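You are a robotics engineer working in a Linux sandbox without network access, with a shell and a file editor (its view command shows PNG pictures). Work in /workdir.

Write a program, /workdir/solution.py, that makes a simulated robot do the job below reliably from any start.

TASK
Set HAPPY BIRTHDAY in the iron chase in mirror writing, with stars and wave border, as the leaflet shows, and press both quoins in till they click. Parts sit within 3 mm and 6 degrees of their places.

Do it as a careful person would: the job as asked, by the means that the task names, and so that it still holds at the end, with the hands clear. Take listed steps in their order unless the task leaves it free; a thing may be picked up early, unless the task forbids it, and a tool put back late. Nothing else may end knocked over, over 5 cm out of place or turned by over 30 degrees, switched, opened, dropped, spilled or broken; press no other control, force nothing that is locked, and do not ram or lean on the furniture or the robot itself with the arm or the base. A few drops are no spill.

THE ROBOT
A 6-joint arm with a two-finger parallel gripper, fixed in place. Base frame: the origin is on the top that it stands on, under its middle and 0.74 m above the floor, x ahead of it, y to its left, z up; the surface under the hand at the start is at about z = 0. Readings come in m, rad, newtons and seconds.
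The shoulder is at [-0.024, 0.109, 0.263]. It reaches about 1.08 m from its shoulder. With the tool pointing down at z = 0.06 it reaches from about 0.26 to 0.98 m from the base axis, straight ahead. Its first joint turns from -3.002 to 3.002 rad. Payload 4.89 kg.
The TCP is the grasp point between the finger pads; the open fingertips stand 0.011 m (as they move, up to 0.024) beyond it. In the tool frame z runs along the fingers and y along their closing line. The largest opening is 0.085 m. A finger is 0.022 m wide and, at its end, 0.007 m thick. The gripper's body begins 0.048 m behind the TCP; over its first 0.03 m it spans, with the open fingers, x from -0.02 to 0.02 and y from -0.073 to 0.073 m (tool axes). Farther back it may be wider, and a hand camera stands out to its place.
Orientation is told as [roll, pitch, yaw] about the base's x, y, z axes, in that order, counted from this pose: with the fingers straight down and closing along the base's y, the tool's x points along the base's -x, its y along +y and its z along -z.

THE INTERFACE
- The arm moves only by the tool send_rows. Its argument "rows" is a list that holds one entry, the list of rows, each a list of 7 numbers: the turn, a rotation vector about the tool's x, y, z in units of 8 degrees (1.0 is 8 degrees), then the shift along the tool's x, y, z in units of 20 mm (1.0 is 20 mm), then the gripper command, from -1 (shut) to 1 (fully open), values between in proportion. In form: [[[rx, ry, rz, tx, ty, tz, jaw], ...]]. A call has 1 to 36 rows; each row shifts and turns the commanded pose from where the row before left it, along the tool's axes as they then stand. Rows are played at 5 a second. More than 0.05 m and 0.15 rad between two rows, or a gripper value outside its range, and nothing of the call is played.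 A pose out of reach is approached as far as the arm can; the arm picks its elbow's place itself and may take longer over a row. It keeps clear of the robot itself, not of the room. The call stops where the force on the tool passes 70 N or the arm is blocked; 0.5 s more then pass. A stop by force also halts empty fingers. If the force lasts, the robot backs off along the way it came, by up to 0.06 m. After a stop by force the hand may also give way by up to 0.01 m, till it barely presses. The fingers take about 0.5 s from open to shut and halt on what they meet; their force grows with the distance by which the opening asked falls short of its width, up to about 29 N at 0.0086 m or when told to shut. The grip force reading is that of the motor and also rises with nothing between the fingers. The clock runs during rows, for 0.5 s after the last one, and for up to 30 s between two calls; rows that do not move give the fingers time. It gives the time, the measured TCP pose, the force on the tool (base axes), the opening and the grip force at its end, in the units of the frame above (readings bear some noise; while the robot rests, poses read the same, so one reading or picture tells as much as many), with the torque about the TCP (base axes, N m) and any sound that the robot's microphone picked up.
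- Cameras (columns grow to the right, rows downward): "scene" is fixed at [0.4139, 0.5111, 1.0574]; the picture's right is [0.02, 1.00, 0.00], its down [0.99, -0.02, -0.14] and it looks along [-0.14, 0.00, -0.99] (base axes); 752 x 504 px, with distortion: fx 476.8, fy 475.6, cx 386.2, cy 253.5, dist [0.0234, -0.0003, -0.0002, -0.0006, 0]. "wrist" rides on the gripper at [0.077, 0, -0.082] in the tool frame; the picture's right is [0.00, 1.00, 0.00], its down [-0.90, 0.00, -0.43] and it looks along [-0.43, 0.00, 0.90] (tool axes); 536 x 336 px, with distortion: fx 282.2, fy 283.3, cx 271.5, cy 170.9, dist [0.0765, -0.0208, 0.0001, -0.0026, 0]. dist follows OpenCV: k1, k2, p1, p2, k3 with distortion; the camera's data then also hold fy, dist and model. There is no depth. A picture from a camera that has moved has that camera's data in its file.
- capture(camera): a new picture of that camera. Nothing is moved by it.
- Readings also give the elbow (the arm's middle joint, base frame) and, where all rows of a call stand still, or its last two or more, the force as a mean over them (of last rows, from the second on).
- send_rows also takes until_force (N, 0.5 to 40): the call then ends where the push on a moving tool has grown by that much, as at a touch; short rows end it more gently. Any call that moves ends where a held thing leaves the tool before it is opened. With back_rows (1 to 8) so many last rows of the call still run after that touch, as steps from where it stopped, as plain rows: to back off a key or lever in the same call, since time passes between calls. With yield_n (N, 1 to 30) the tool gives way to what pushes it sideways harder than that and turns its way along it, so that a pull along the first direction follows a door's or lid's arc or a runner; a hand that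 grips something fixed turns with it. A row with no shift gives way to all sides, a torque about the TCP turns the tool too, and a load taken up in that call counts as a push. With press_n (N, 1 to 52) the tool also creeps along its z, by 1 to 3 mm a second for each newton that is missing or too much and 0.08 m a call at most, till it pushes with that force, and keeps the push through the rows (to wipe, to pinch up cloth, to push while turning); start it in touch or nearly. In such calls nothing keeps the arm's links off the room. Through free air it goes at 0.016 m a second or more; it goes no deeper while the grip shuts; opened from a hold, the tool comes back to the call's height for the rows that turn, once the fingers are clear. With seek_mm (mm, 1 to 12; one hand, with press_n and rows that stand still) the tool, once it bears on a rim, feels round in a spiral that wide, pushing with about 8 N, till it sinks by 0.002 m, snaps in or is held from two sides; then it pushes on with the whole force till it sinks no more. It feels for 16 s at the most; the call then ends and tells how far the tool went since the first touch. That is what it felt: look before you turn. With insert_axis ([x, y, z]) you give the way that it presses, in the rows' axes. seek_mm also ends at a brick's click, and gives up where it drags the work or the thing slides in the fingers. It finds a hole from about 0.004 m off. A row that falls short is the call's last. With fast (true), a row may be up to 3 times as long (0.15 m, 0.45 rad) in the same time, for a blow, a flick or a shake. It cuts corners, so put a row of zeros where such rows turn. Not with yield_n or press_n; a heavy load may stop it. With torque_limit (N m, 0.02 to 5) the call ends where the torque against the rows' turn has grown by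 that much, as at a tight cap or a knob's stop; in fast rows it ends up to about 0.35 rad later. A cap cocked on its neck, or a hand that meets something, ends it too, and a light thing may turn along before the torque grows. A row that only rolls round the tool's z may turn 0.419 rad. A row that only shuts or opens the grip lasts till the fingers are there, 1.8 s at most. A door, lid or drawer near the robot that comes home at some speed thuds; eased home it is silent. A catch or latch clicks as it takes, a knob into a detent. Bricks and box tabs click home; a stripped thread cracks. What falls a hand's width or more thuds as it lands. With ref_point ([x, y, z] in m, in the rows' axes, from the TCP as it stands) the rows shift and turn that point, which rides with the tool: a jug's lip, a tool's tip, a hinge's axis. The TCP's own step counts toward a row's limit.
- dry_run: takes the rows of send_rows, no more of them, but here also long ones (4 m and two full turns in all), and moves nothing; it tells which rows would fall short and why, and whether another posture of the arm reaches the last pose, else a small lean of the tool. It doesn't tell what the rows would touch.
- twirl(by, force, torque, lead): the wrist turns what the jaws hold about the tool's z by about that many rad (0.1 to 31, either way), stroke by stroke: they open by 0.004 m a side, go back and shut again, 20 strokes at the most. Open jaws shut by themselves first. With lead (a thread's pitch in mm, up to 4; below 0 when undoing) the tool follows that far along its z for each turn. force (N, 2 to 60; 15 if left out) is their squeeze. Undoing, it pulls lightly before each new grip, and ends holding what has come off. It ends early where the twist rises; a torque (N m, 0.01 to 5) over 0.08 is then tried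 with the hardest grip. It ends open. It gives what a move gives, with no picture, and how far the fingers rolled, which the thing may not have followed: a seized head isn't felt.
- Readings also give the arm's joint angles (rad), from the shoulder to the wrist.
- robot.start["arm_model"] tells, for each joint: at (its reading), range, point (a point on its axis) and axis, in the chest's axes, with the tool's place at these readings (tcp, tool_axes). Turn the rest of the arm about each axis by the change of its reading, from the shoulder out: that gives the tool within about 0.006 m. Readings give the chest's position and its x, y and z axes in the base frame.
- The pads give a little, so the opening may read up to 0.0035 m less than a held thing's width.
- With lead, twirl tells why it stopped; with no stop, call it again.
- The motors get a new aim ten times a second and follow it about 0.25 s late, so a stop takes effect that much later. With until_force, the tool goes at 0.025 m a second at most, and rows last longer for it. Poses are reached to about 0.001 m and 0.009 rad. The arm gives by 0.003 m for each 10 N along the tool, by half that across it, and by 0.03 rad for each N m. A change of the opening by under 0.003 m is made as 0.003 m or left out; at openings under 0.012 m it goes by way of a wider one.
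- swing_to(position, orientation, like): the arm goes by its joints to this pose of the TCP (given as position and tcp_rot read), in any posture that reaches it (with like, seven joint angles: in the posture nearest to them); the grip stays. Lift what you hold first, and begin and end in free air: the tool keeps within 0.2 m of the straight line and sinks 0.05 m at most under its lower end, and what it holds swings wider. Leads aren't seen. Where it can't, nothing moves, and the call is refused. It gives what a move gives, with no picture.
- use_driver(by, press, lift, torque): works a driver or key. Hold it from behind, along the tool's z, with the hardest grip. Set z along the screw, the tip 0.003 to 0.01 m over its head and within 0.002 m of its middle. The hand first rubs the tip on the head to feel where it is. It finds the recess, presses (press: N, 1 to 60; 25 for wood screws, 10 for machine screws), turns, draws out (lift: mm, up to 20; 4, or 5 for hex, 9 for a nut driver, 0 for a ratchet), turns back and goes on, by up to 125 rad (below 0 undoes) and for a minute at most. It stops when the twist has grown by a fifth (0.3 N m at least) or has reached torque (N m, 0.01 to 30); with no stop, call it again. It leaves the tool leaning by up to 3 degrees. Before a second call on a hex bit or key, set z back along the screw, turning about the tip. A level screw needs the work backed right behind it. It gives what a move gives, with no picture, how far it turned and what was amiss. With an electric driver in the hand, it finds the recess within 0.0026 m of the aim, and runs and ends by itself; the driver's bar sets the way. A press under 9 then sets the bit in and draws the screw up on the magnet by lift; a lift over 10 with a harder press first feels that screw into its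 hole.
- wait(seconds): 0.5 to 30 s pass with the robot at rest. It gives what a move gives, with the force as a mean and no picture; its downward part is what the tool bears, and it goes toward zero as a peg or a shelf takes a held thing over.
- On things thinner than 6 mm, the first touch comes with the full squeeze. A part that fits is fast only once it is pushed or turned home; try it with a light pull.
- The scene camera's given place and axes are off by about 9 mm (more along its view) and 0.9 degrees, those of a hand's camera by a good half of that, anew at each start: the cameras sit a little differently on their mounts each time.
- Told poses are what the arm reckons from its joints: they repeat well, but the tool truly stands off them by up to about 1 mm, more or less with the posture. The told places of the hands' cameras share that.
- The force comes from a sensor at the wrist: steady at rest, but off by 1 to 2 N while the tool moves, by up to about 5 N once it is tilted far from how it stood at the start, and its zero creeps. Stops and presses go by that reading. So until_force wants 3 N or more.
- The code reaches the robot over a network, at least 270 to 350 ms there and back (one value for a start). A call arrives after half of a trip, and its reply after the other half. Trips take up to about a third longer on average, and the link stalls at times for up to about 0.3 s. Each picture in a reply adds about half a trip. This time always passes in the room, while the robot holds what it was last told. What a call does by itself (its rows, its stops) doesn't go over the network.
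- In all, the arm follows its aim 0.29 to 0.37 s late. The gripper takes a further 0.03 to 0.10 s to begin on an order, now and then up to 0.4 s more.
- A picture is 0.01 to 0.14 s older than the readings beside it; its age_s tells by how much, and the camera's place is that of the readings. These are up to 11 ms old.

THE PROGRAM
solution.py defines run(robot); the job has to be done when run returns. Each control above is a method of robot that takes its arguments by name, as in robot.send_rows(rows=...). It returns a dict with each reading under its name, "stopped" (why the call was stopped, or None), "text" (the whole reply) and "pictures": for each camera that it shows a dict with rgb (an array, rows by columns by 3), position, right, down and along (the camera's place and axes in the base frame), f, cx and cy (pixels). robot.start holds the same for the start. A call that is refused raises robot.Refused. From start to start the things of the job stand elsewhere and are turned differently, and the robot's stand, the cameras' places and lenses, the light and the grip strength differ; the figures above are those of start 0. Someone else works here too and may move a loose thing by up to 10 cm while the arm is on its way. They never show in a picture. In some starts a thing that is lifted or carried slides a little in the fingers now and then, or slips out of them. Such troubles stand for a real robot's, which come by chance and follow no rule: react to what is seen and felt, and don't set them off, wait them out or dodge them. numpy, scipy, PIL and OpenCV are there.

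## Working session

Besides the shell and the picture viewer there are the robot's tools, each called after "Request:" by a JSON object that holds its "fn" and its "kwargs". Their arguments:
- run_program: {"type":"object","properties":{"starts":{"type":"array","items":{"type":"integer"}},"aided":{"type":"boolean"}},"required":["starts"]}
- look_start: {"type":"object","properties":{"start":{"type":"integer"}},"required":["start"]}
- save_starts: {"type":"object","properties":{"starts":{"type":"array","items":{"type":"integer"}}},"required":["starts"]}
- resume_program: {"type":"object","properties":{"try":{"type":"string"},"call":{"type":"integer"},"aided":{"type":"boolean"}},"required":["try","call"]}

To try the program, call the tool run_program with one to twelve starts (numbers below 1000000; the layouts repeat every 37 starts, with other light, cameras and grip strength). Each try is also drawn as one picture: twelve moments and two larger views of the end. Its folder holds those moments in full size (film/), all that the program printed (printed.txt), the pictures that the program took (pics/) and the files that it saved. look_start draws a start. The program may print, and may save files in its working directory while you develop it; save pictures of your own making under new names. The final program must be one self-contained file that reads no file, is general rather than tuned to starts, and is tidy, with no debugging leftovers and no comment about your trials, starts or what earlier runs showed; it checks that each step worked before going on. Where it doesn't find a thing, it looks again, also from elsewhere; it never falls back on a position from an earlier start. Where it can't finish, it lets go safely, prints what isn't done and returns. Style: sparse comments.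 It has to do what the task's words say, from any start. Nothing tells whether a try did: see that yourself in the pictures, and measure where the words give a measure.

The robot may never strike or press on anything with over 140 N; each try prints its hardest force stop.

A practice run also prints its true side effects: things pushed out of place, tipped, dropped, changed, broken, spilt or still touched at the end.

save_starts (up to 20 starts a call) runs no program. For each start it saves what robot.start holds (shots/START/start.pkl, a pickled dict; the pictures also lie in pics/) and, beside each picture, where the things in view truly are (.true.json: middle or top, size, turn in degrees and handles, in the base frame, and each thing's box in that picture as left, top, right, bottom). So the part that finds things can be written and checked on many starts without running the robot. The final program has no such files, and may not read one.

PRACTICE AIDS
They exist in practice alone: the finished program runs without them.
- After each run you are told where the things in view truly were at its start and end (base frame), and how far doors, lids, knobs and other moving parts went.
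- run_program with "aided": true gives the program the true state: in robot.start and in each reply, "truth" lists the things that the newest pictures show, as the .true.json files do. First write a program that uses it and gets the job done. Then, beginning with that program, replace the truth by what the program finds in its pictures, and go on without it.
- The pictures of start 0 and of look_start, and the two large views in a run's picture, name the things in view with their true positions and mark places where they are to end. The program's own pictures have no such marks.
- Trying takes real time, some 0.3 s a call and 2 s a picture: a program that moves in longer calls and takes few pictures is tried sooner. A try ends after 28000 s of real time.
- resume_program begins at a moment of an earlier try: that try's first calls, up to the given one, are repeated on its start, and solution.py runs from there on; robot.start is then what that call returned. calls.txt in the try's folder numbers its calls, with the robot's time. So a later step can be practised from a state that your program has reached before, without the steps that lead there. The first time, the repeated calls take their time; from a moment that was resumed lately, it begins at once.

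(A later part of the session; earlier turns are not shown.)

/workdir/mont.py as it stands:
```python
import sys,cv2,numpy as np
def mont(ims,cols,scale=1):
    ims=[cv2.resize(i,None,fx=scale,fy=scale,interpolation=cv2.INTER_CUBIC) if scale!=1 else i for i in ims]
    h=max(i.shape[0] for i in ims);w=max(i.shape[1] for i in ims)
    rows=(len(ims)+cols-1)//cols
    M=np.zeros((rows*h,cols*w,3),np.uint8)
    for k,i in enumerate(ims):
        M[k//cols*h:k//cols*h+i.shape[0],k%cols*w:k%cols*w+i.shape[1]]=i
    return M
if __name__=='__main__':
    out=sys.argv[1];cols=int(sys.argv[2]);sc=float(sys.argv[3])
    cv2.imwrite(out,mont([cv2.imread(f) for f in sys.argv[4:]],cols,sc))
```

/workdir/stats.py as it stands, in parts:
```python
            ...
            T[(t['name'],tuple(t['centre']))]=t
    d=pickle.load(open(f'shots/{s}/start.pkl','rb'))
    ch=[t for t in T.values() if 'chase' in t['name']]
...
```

```bash
cd /workdir; head -26 runs/005_start0/printed.txt | cut -c1-150; ls runs/005_start0;  python3 - <<'E'
import pickle,cv2
from mont import mont
L=pickle.load(open('runs/005_start0/log.pkl','rb'))
print([ (i,l[0]) for i,l in enumerate(L)])
ims=[l[2]['rgb'][...,::-1].copy() for l in L]
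cv2.imwrite('v/a.png',mont(ims[13:28],3,1))
cv2.imwrite('v/b.png',mont(ims[28:46],3,1))
E
```

```text
a [0.2005, 0.5901, 0.1282] [-0.002, 0.002, 0.784] [-0.4, -0.6, 0.1] 0.0851 2.6
zero [0.2009, 0.5899, 0.1285] [0.0, 0.002, 0.782] [-0.3, -0.6, -0.2] 0.0851 3.8
zero [0.2009, 0.5899, 0.1285] [-0.002, 0.002, 0.782] [0.0, -0.7, -0.1] 0.0851 5.1
zero [0.2009, 0.5899, 0.1285] [0.0, 0.002, 0.782] [-0.1, -0.7, 0.0] 0.0851 6.2
y.3 [0.2009, 0.5899, 0.1285] [-0.002, 0.002, 0.782] [-0.1, -0.8, 0.0] 0.0851 7.4
y.3 [0.2009, 0.5899, 0.1285] [-0.002, 0.002, 0.782] [-0.2, -0.8, -0.1] 0.0851 8.6
y.3 [0.201, 0.5908, 0.1283] [-0.002, 0.002, 0.782] [-0.2, -0.2, 0.0] 0.0851 9.8
y.3 [0.1999, 0.5908, 0.1281] [-0.002, 0.002, 0.784] [-0.4, -0.1, 0.3] 0.0851 10.9
y.3 [0.1998, 0.5908, 0.1282] [-0.002, 0.002, 0.782] [-0.5, -0.3, 0.4] 0.0851 12.1
y.3 [0.1998, 0.5908, 0.1282] [-0.002, 0.002, 0.782] [0.0, -0.2, 0.4] 0.0851 13.2
-y.3 [0.1998, 0.5908, 0.1282] [-0.002, 0.002, 0.782] [-0.3, -0.2, 0.4] 0.0851 14.4
-y.3 [0.1998, 0.5908, 0.1282] [-0.002, 0.002, 0.782] [-0.1, -0.3, 0.4] 0.0851 15.6
-y.3 [0.1998, 0.5908, 0.1282] [-0.002, 0.002, 0.782] [-0.2, -0.4, 0.4] 0.0851 16.7
-y.3 [0.2008, 0.5907, 0.1281] [0.0, 0.002, 0.782] [-0.5, 0.2, -0.4] 0.0851 17.9
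-y.3 [0.2009, 0.5897, 0.1284] [0.0, 0.002, 0.782] [-0.4, 0.6, 0.4] 0.0851 19.1
-y.3 [0.2009, 0.5897, 0.1284] [-0.002, 0.002, 0.782] [-0.5, 0.7, 0.2] 0.0851 20.2
z5 [0.2007, 0.5898, 0.1228] [-0.002, 0.002, 0.782] [0.3, -0.1, 0.4] 0.0851 21.4
z5 [0.2011, 0.5901, 0.1178] [0.0, 0.002, 0.782] [0.7, -0.4, 0.4] 0.0851 22.6
z5 [0.201, 0.5901, 0.1122] [-0.002, 0.002, 0.782] [0.2, 0.0, 0.0] 0.0851 23.7
z5 [0.201, 0.5902, 0.1082] [-0.002, 0.002, 0.782] [0.0, 0.3, 0.6] 0.0851 24.9
rz.2 [0.201, 0.5902, 0.1083] [-0.002, 0.002, 0.782] [-0.2, 0.4, 0.5] 0.0851 26.0
rz.2 [0.201, 0.5902, 0.1083] [-0.002, 0.002, 0.782] [0.0, 0.5, 0.6] 0.0851 27.3
rz.2 [0.201, 0.5902, 0.1083] [-0.002, 0.002, 0.773] [0.1, 0.3, 0.4] 0.0851 28.4
rz.2 [0.201, 0.5902, 0.1083] [-0.002, 0.002, 0.773] [0.1, 0.1, 0.6] 0.0851 29.6
wait [0.201, 0.5902, 0.1083] [-0.002, 0.002, 0.773] [0.2, 0.0, 0.7] 0.0851 31.4
err [-0.05680174 -0.04506058  0.00742412] None time: 95.7
calls.txt
film
film.png
log.pkl
pics
printed.txt
solution.py
[(0, 'chase'), (1, 'chase'), (2, 'chase'), (3, 'chase'), (4, 'chase'), (5, 'chase'), (6, 'chase'), (7, 'chase'), (8, 'chase'), (9, 'chase'), (10, 'chase'), (11, 'chase'), (12, 'chase'), (13, 'star block'), (14, 'letter h block'), (15, 'letter a block'), (16, 'letter p block'), (17, 'letter p block'), (18, 'letter y block'), (19, 'star block'), (20, 'letter b block'), (21, 'letter i block'), (22, 'letter r block'), (23, 'letter t block'), (24, 'letter h block'), (25, 'letter d block'), (26, 'letter a block'), (27, 'letter y block'), (28, 'other'), (29, 'other'), (30, 'other'), (31, 'other'), (32, 'other'), (33, 'other'), (34, 'other'), (35, 'other'), (36, 'other'), (37, 'other'), (38, 'other'), (39, 'other'), (40, 'other'), (41, 'other'), (42, 'other'), (43, 'other'), (44, 'other'), (45, 'other'),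 (46, 'jaw'), (47, 'jaw'), (48, 'jaw'), (49, 'jaw'), (50, 'jaw'), (51, 'jaw'), (52, 'jaw')]
```

View /workdir/v/a.png

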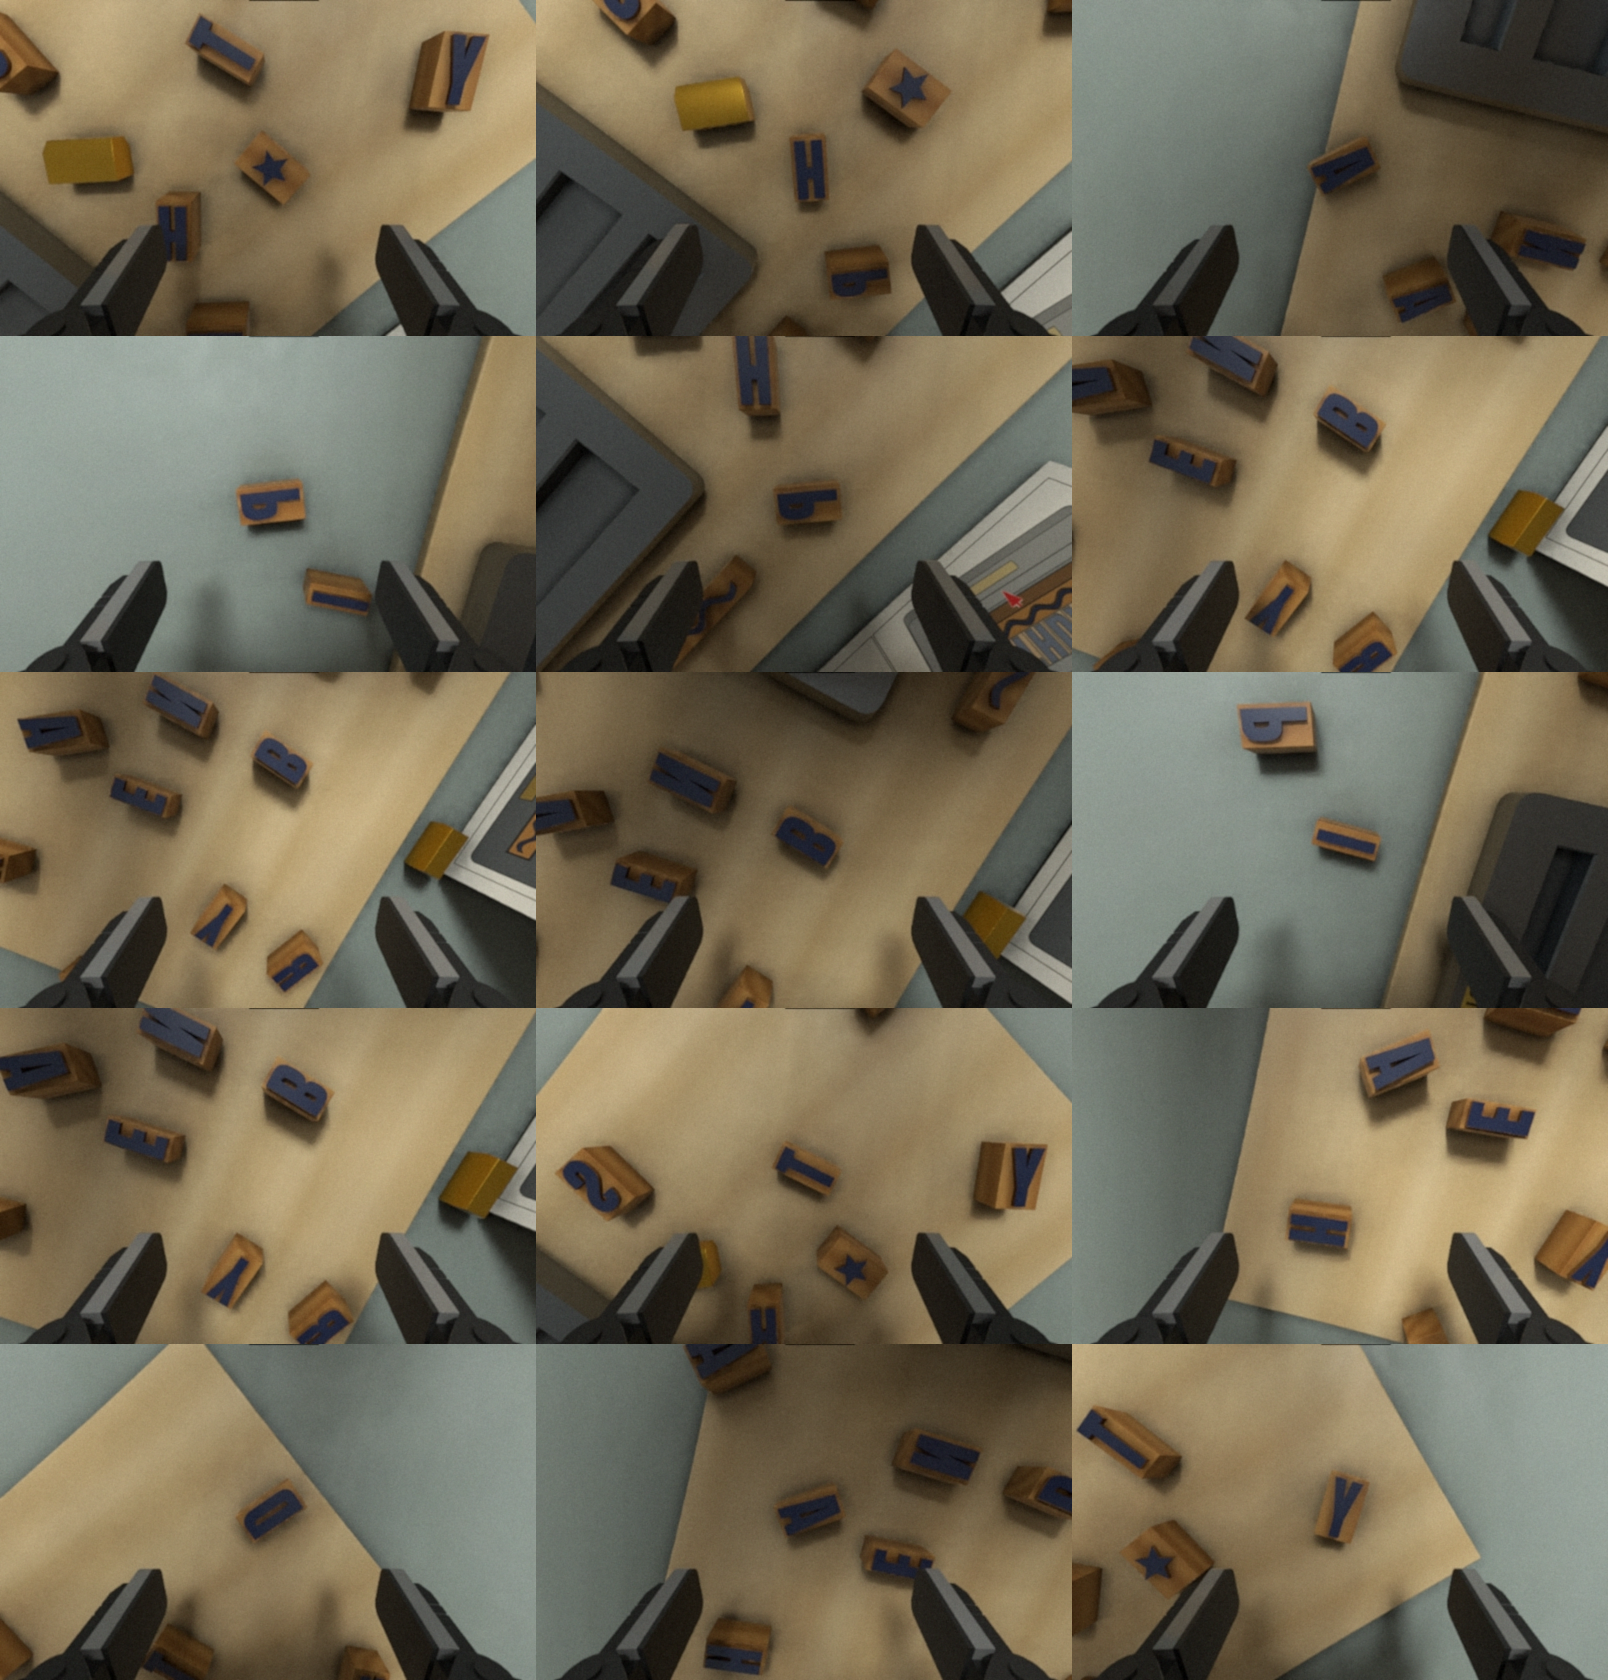

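View /workdir/v/b.png

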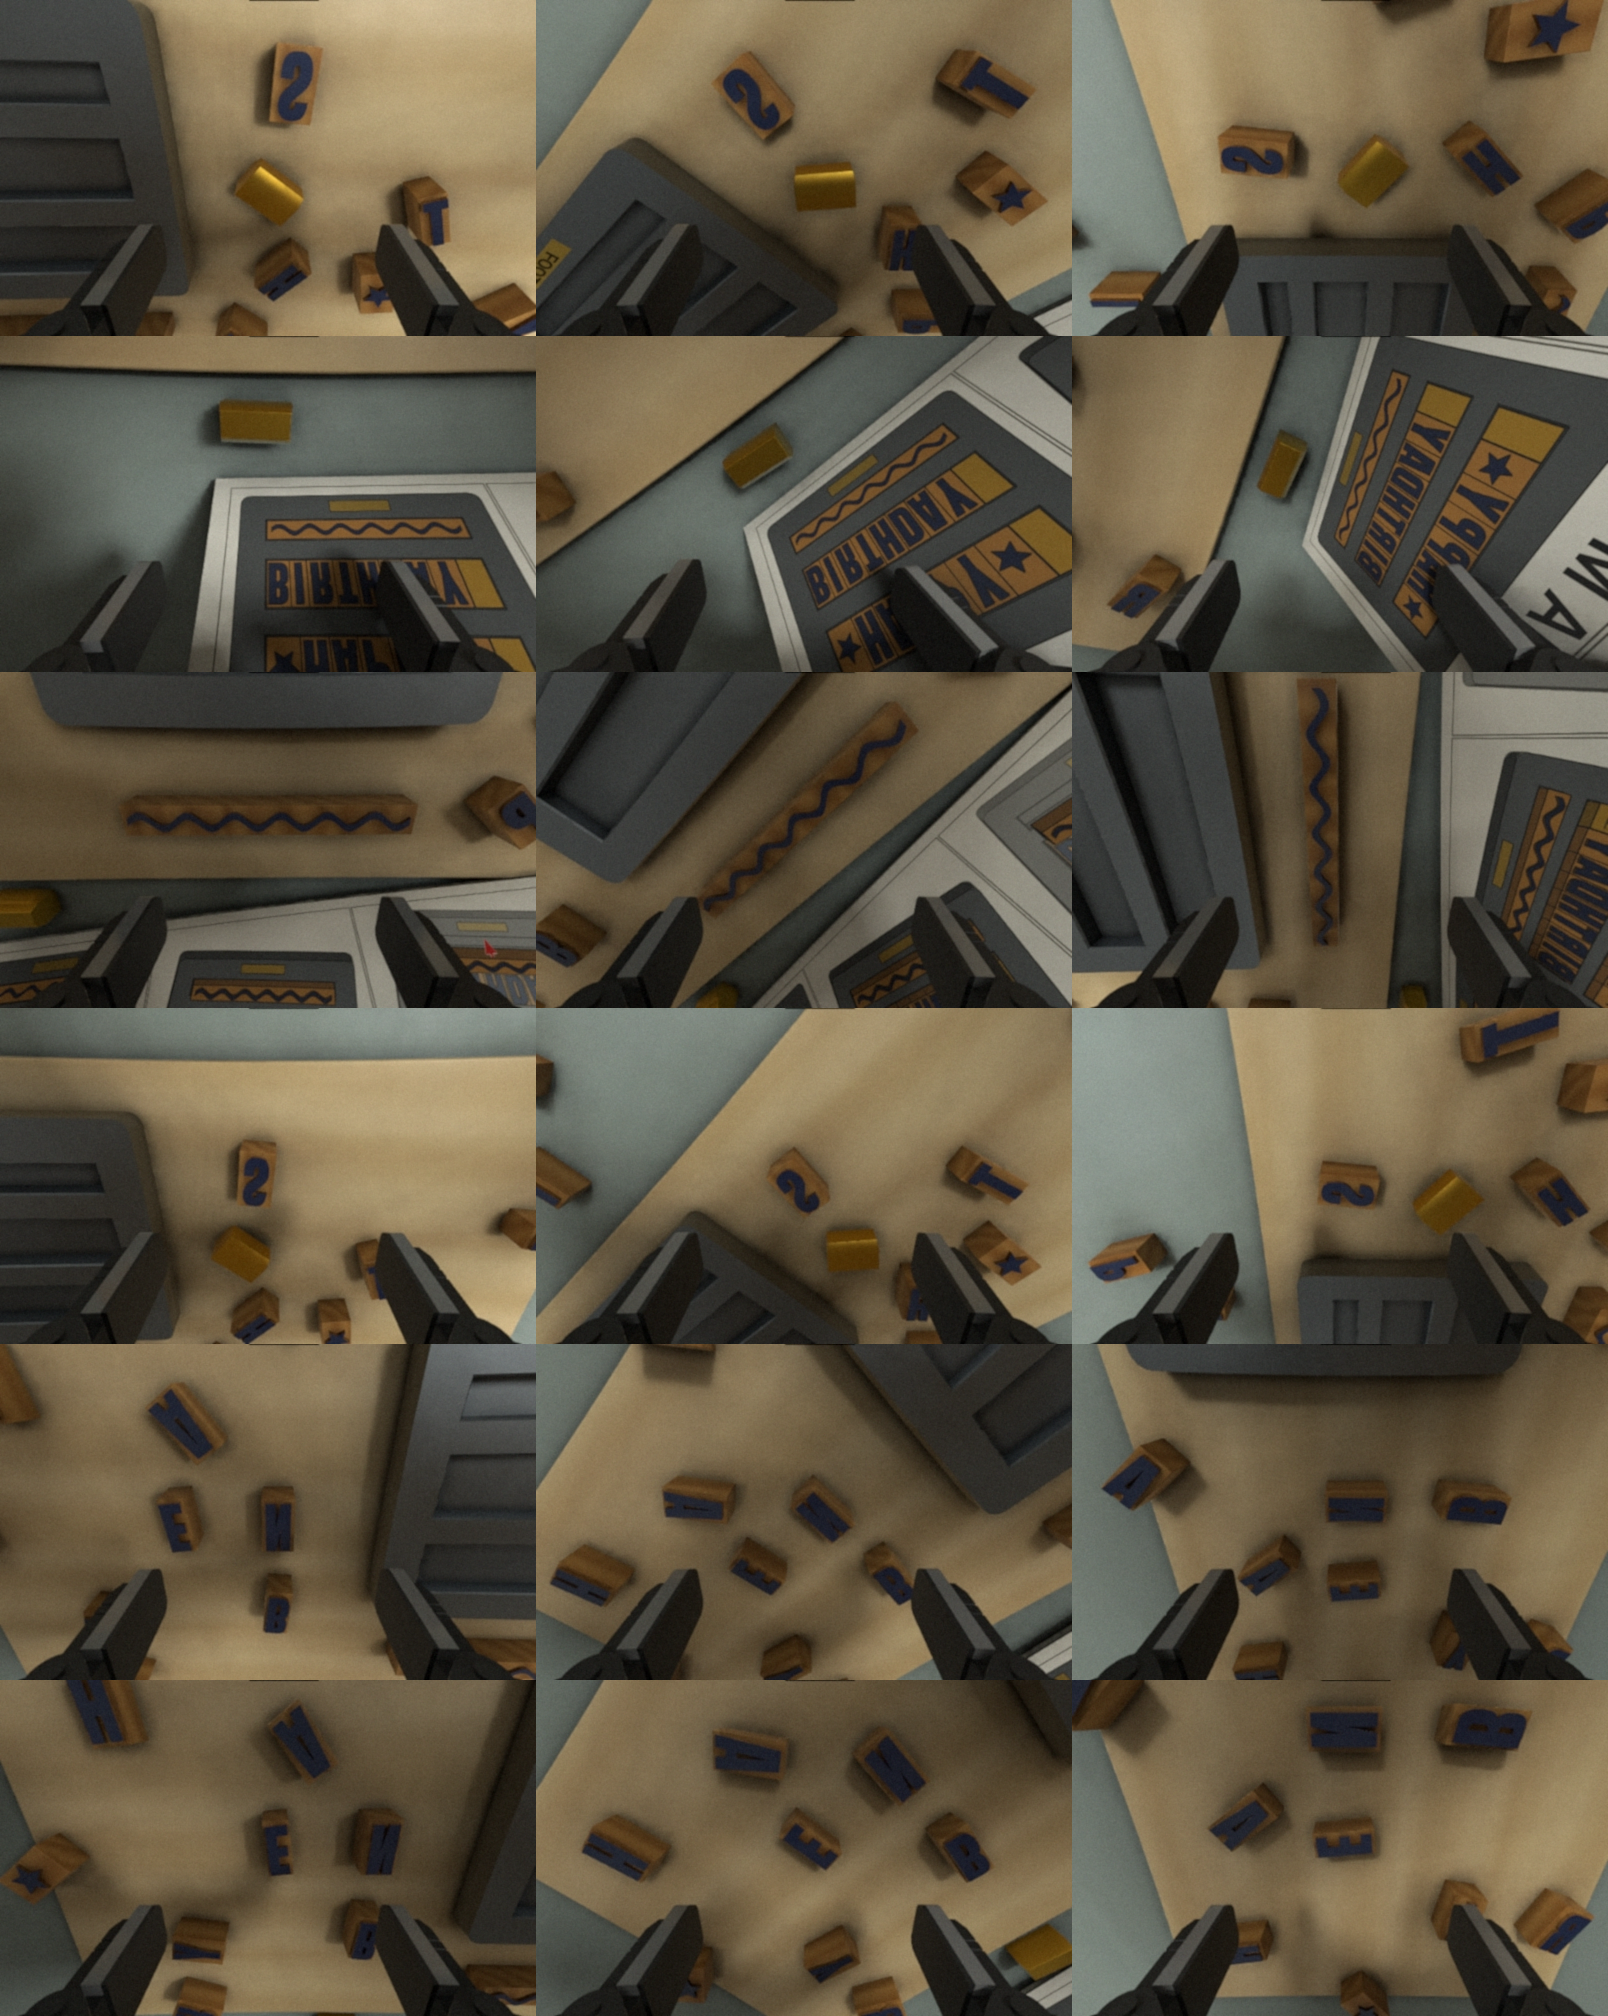

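```bash
cd /workdir; cat > dev.py <<'E'
import numpy as np, cv2, pickle
from scipy.spatial.transform import Rotation as Rot
from mont import mont
def pose(R=np.eye(3),p=(0,0,0)):
    T=np.eye(4);T[:3,:3]=R;T[:3,3]=p;return T
def Rz(a): return Rot.from_euler('z',a,degrees=True).as_matrix()
def Ry(a): return Rot.from_euler('y',a,degrees=True).as_matrix()
def Rx(a): return Rot.from_euler('x',a,degrees=True).as_matrix()
def tw(x): return pose(Rot.from_rotvec(x[:3]).as_matrix(),x[3:6])
def app(T,P): return P@T[:3,:3].T+T[:3,3]
def camT(p):
    R=np.c_[p['right'],p['down'],p['along']];U,_,V=np.linalg.svd(R)
    return pose(U@V,p['position'])
def proj(p,Tco,P):
    X=app(Tco,P);x=X[...,0]/X[...,2];y=X[...,1]/X[...,2];k1,k2,p1,p2,k3=p['dist']
    r=x*x+y*y;g=1+r*(k1+r*(k2+r*k3))
    return np.stack([p['f']*(x*g+2*p1*x*y+p2*(r+2*x*x))+p['cx'],p['fy']*(y*g+p1*(r+2*y*y)+2*p2*x*y)+p['cy']],-1)
def rect(p,Tco,w,h,s,z=0):
    xs=np.arange(-w/2,w/2+1e-9,s);ys=np.arange(h/2,-h/2-1e-9,-s)
    X,Y=np.meshgrid(xs,ys);uv=proj(p,Tco,np.stack([X,Y,X*0+z],-1)).astype(np.float32)
    return cv2.remap(p['rgb'],uv[...,0],uv[...,1],cv2.INTER_CUBIC)
inv=np.linalg.inv
def save(n,im): cv2.imwrite('v/'+n+'.png',np.ascontiguousarray(im[...,::-1]) if im.ndim==3 else im)
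E
python3 - <<'E'
from dev import *
L=pickle.load(open('runs/005_start0/log.pkl','rb'))
T=pose(Rz(45),[0.201,0.59,0.028])
ims=[]
for i in(1,2,7,3):
    p=L[i][2];im=rect(p,inv(camT(p))@T,0.22,0.19,0.00025)
    im=np.clip(im*1.8,0,255).astype(np.uint8)
    for k in range(0,881,40): cv2.line(im,(k,0),(k,8),(255,0,0))
    for k in range(20,761,40): cv2.line(im,(0,k),(8,k),(255,0,0))
    ims.append(im)
save('a',mont(ims,2))
E
```

```text
(no output)
```

View /workdir/v/a.png

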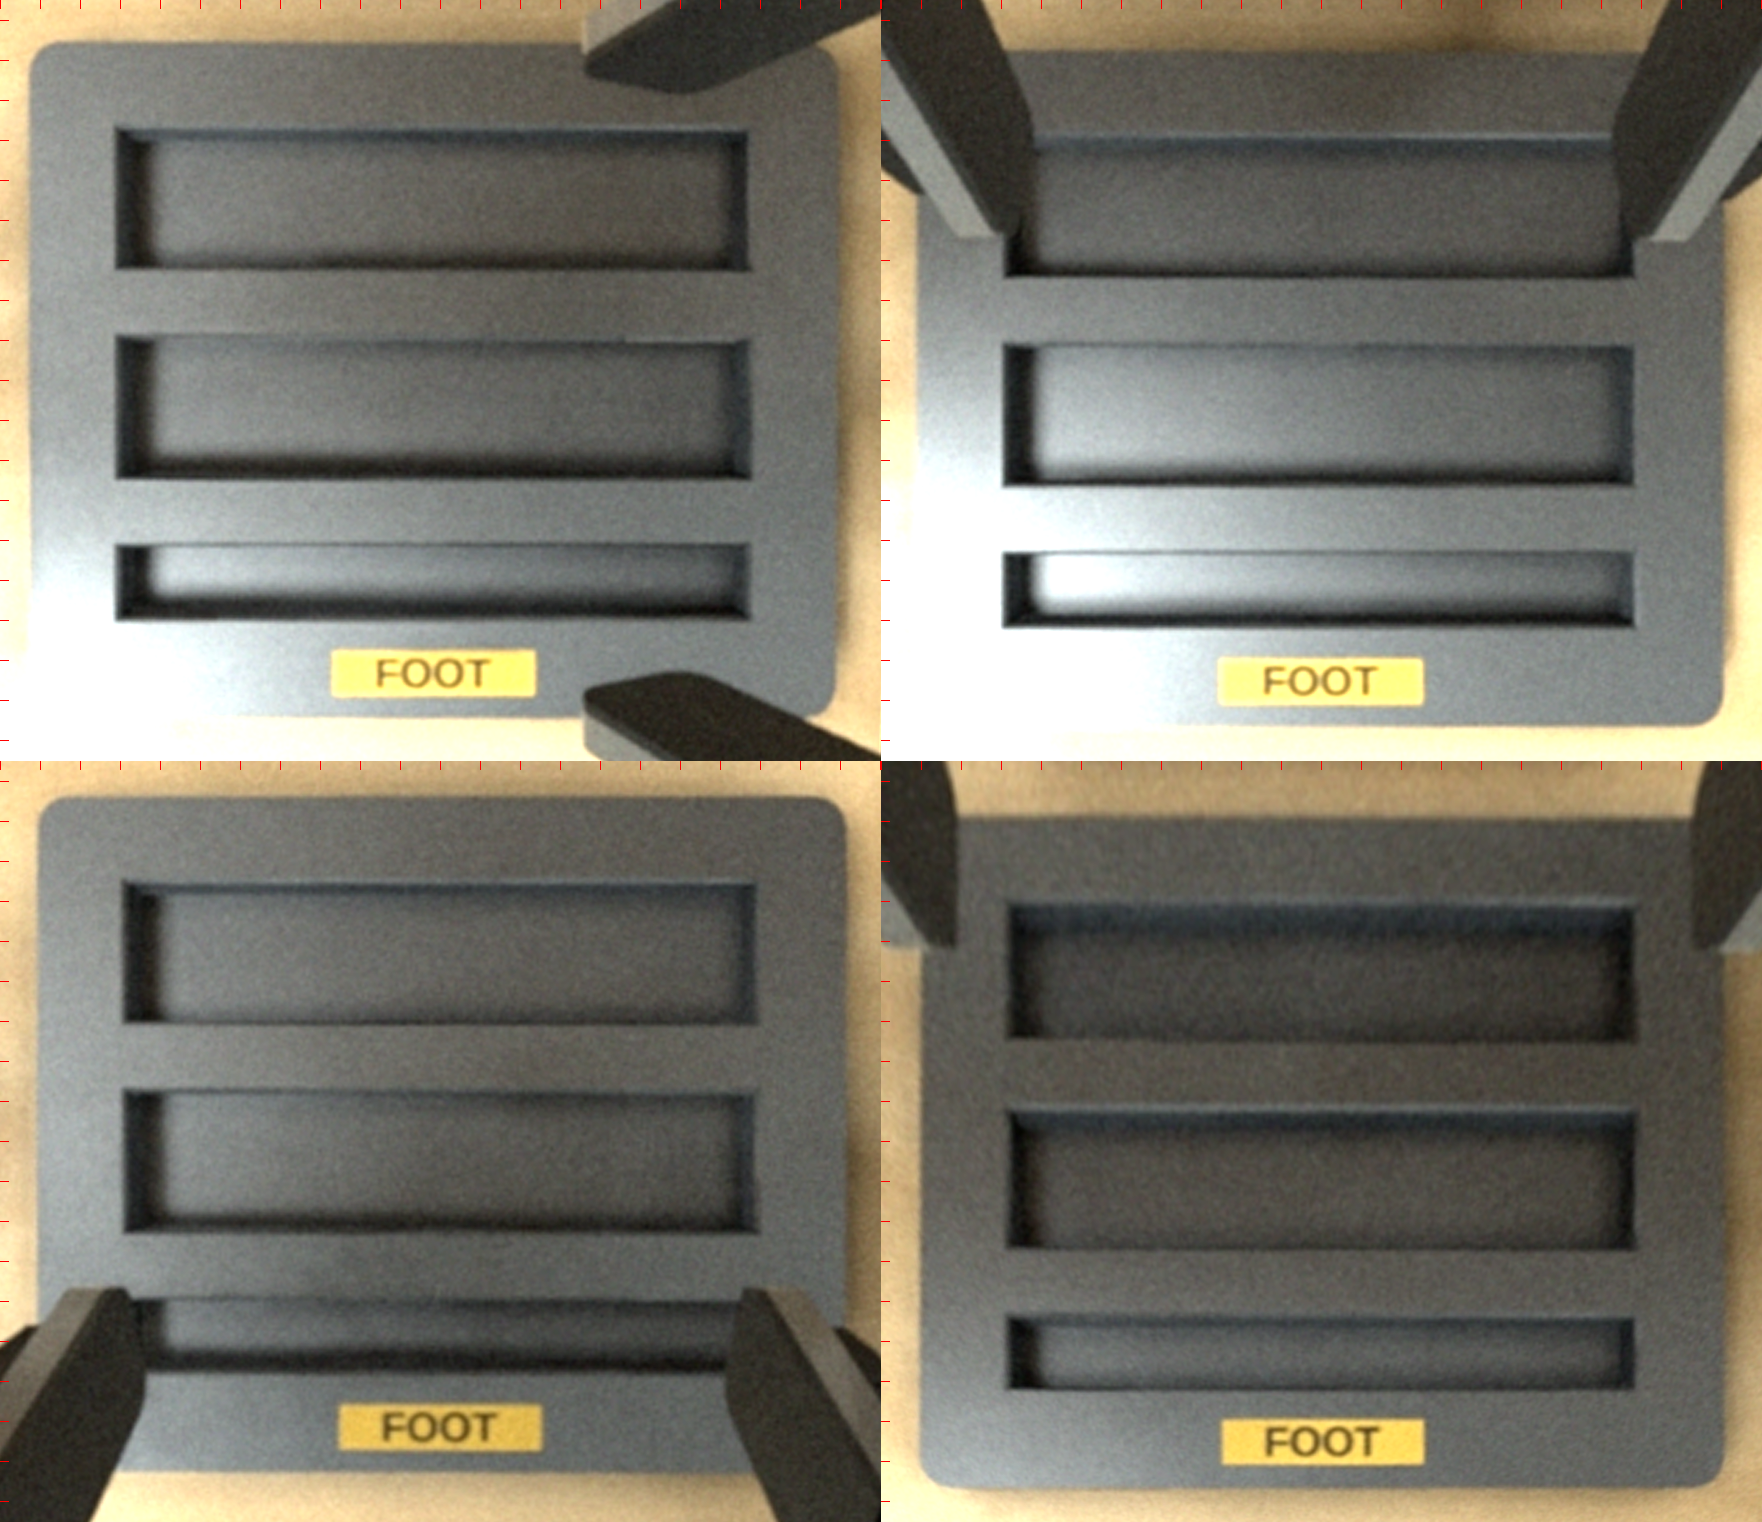

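```bash
cd /workdir; cat > fit1.py <<'E'
from dev import *
from scipy.optimize import least_squares
from scipy.ndimage import map_coordinates, gaussian_filter1d
L=pickle.load(open('runs/005_start0/log.pkl','rb'))
# params mm: name -> value
G=dict(ox=100.5,oy=84,cl=-79,cr=79,a1=62.7,a0=27.5,b1=10.3,b0=-25,c1=-41.5,c0=-60,lx=25.5,l1=-67.8,l0=-79.5)
keys=[k for k in G if k not in('ox','oy')]
def edges(G):
    E=[]
    def seg(a,b,n,kind,N):
        for t in np.linspace(0,1,N): E.append((*(np.array(a)*(1-t)+np.array(b)*t),0,*n,0,kind))
    for s in(1,-1):
        seg((s*G['ox'],-74),(s*G['ox'],74),(s,0),0,30);seg((-90,s*G['oy']),(90,s*G['oy']),(0,s),0,36)
        seg((s*G['lx'],G['l0']+2),(s*G['lx'],G['l1']-2),(s,0),2,5)
    seg((-23,G['l1']),(23,G['l1']),(0,1),2,14);seg((-23,G['l0']),(23,G['l0']),(0,-1),2,14)
    for r in'abc':
        seg((-75,G[r+'1']),(75,G[r+'1']),(0,1),1,30);seg((-75,G[r+'0']),(75,G[r+'0']),(0,-1),1,30)
        seg((G['cl'],G[r+'0']+3),(G['cl'],G[r+'1']-3),(-1,0),1,8);seg((G['cr'],G[r+'0']+3),(G['cr'],G[r+'1']-3),(1,0),1,8)
    E=np.array(E);return E[:,:3]/1000,E[:,3:6],E[:,6]
def fingermask(uv):
    u,v=uv.T
    return (v>218)&(np.abs(u-271)>98)
def meas(p,Tco,P,N,K,rng):
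    uv=proj(p,Tco,P);t=proj(p,Tco,P+np.cross(N,[0,0,1])*1e-4)-uv;n=np.c_[t[:,1],-t[:,0]];n/=np.linalg.norm(n,axis=1)[:,None]
    n*=np.sign(((proj(p,Tco,P+N*1e-4)-uv)*n).sum(1))[:,None]
    im=p['rgb'].astype(float);s=np.arange(-rng-2,rng+2.01,.25)
    tt=np.c_[-n[:,1],n[:,0]]
    prof=0
    for o in(-2,-1,0,1,2):
        q=uv[:,None]+n[:,None]*s[None,:,None]+o*tt[:,None]
        prof=prof+np.stack([map_coordinates(im[...,c],[q[...,1],q[...,0]],order=1) for c in range(3)],-1)/5
    f=np.where((K==1)[:,None],prof.mean(-1),np.where((K==0)[:,None],prof[...,0]-prof[...,2],prof[...,2]-prof[...,0]))
    g=gaussian_filter1d(f,2.5,axis=1,order=1)[:,8:-8]*4;k=g.argmax(1);s=s[8:-8]
    i=np.arange(len(k));kk=np.clip(k,1,len(s)-2);a,b,c=g[i,kk-1],g[i,kk],g[i,kk+1]
    d=s[kk]+.125*(a-c)/np.minimum(a-2*b+c,-1e-6)
    cam=inv(Tco)[:3,3]
    ok=(k==kk)&(b>2)&~fingermask(uv)&(uv>6).all(1)&(uv<[530,330]).all(1)&((K!=0)|(((cam-P)*N).sum(1)<0))
    return uv+n*d[:,None],n,ok
T0=pose(Rz(45),[0.201,0.59,0.028]);V=[l[2] for l in L[:13]]
x=np.zeros(12+len(keys)+6*len(V))
def un(x):
    g=dict(G);[g.__setitem__(k,G[k]+v) for k,v in zip(keys,x[12:])]
    e=x[12+len(keys):].reshape(-1,6)
    return T0@tw(x[:6]*1e-3),tw(x[6:12]*1e-3),g,e
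for rng in(7,5,3,2,2):
    T,H,g,e=un(x);P,N,K=edges(g)
    M=[meas(p,inv(camT(p)@H@tw(d*1e-3))@T,P,N,K,rng) for p,d in zip(V,e)]
    def res(x):
        T,H,g,e=un(x);P,N,K=edges(g)
        return np.concatenate([((proj(p,inv(camT(p)@H@tw(d*1e-3))@T,P)-m)*n).sum(1)[ok] for p,d,(m,n,ok) in zip(V,e,M)]+[(e*[.3,.3,.3,1,1,1]).ravel()*.5])
    r=least_squares(res,x,loss='soft_l1',f_scale=.3,max_nfev=6);x=r.x
    print(rng,np.median(np.abs(r.fun)),len(r.fun))
np.set_printoptions(precision=2,suppress=True)
T,H,g,e=un(x);print(x[:6],x[6:12],{k:round(v,2) for k,v in g.items()});print(e)
pickle.dump((T,H),open('cal0.pkl','wb'))
E
time python3 fit1.py
```

```text
7 0.25814824828232386 4871
5 0.21800461594517762 4907
3 0.21764082474049096 4908
2 0.2157322390291992 4891
2 0.21590461300221359 4891
[-0.6   2.75 -3.75  0.51 -0.07 -3.34] [-2.76 -4.84  1.81  1.01  0.82  4.42] {'ox': 100.5, 'oy': 84, 'cl': np.float64(-78.86), 'cr': np.float64(77.89), 'a1': np.float64(62.26), 'a0': np.float64(27.37), 'b1': np.float64(10.65), 'b0': np.float64(-24.41), 'c1': np.float64(-40.38), 'c0': np.float64(-59.33), 'lx': np.float64(25.16), 'l1': np.float64(-66.98), 'l0': np.float64(-78.39)}
[[-0.04 -2.25 -1.    0.82 -0.63 -0.15]
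 [ 0.27 -0.45  0.66  0.13  0.63  0.25]
 [-3.3  -0.18  0.69 -0.49 -0.18  0.04]
 [ 2.12  1.21 -0.24 -0.16  0.24 -0.11]
 [-0.99  1.36  0.28 -0.56 -0.1  -0.16]
 [ 1.38 -0.5  -0.28  0.16  0.34 -0.25]
 [ 0.68  2.96 -0.18 -0.53  0.23  0.05]
 [-2.39 -1.57 -0.11  0.71 -0.22  0.26]
 [ 3.77  2.41  0.05 -0.18  0.71  0.48]
 [ 4.06 -1.13 -1.3   0.45  0.57 -0.05]
 [-1.49 -1.92  0.01 -0.07 -0.68  0.04]
 [-3.24  5.62  1.07 -0.66 -0.4   0.04]
 [ 0.01 -1.22  0.23  0.64 -0.43 -0.4 ]]
real	0m19.901s
user	0m24.305s
sys	0m0.238s
```

```bash
cd /workdir; python3 - <<'E'
from dev import *
L=pickle.load(open('runs/005_start0/log.pkl','rb'));T,H=pickle.load(open('cal0.pkl','rb'))
ims=[]
for P,idx in(([0.087,0.478,0.018],(13,14,28,29,30,37,38,39)),([0.179,0.852,0.011],(18,19,22,31,32,33,34,45))):
    for i in idx:
        p=L[i][2];uv=proj(p,inv(camT(p)@H),np.array(P))
        im=cv2.getRectSubPix(p['rgb'],(120,120),tuple(uv.astype(float)))
        ims.append(np.clip(im*(200/np.percentile(im,99)),0,255).astype(np.uint8))
save('a',mont(ims,4,3.5))
E
```

```text
(no output)
```

View /workdir/v/a.png

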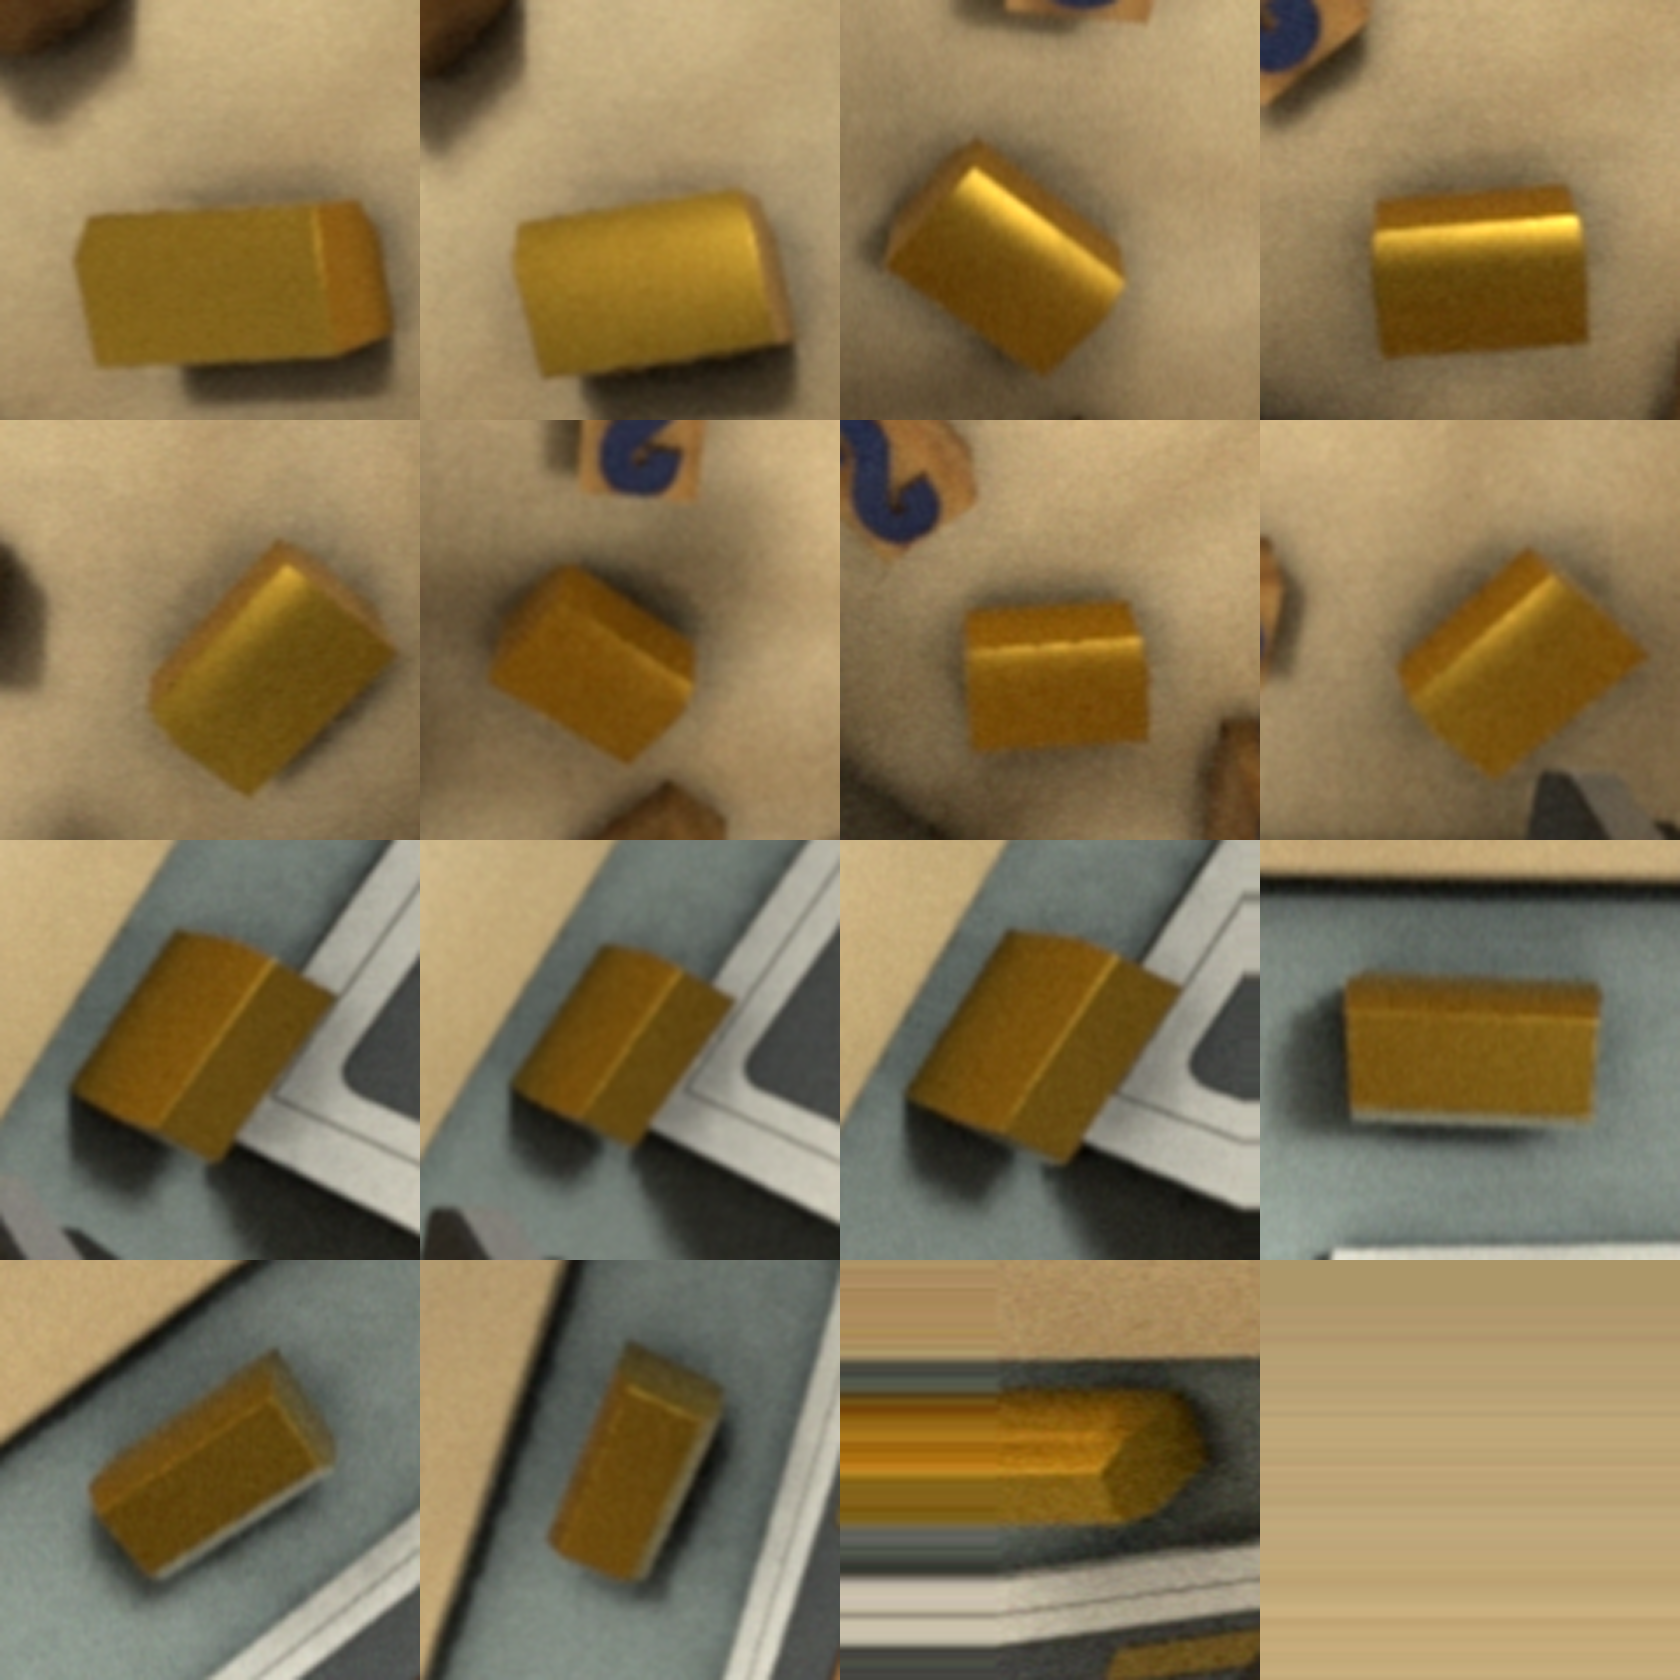

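```bash
cd /workdir; python3 - <<'E'
from dev import *
ims=[]
for s in range(37):
    d=pickle.load(open(f'shots/{s}/start.pkl','rb'));p=d['pictures']['scene']
    T=pose(np.eye(3),[0.35,0,0.005])
    im=rect(p,inv(camT(p))@T,1.5,2.3,0.004).copy()
    f=lambda x,y:(int((x-0.35+0.75)/0.004),int((1.15-y)/0.004))
    cv2.circle(im,f(0.06,0),4,(255,0,0),-1);cv2.circle(im,f(0.06,0),int(.98/.004),(255,0,0),1);cv2.circle(im,f(0.06,0),int(.26/.004),(255,0,0),1)
    cv2.putText(im,str(s),(5,20),0,.7,(255,255,0),2)
    ims.append(im)
save('a',mont(ims[:15],5))
E
```

```text
(no output)
```

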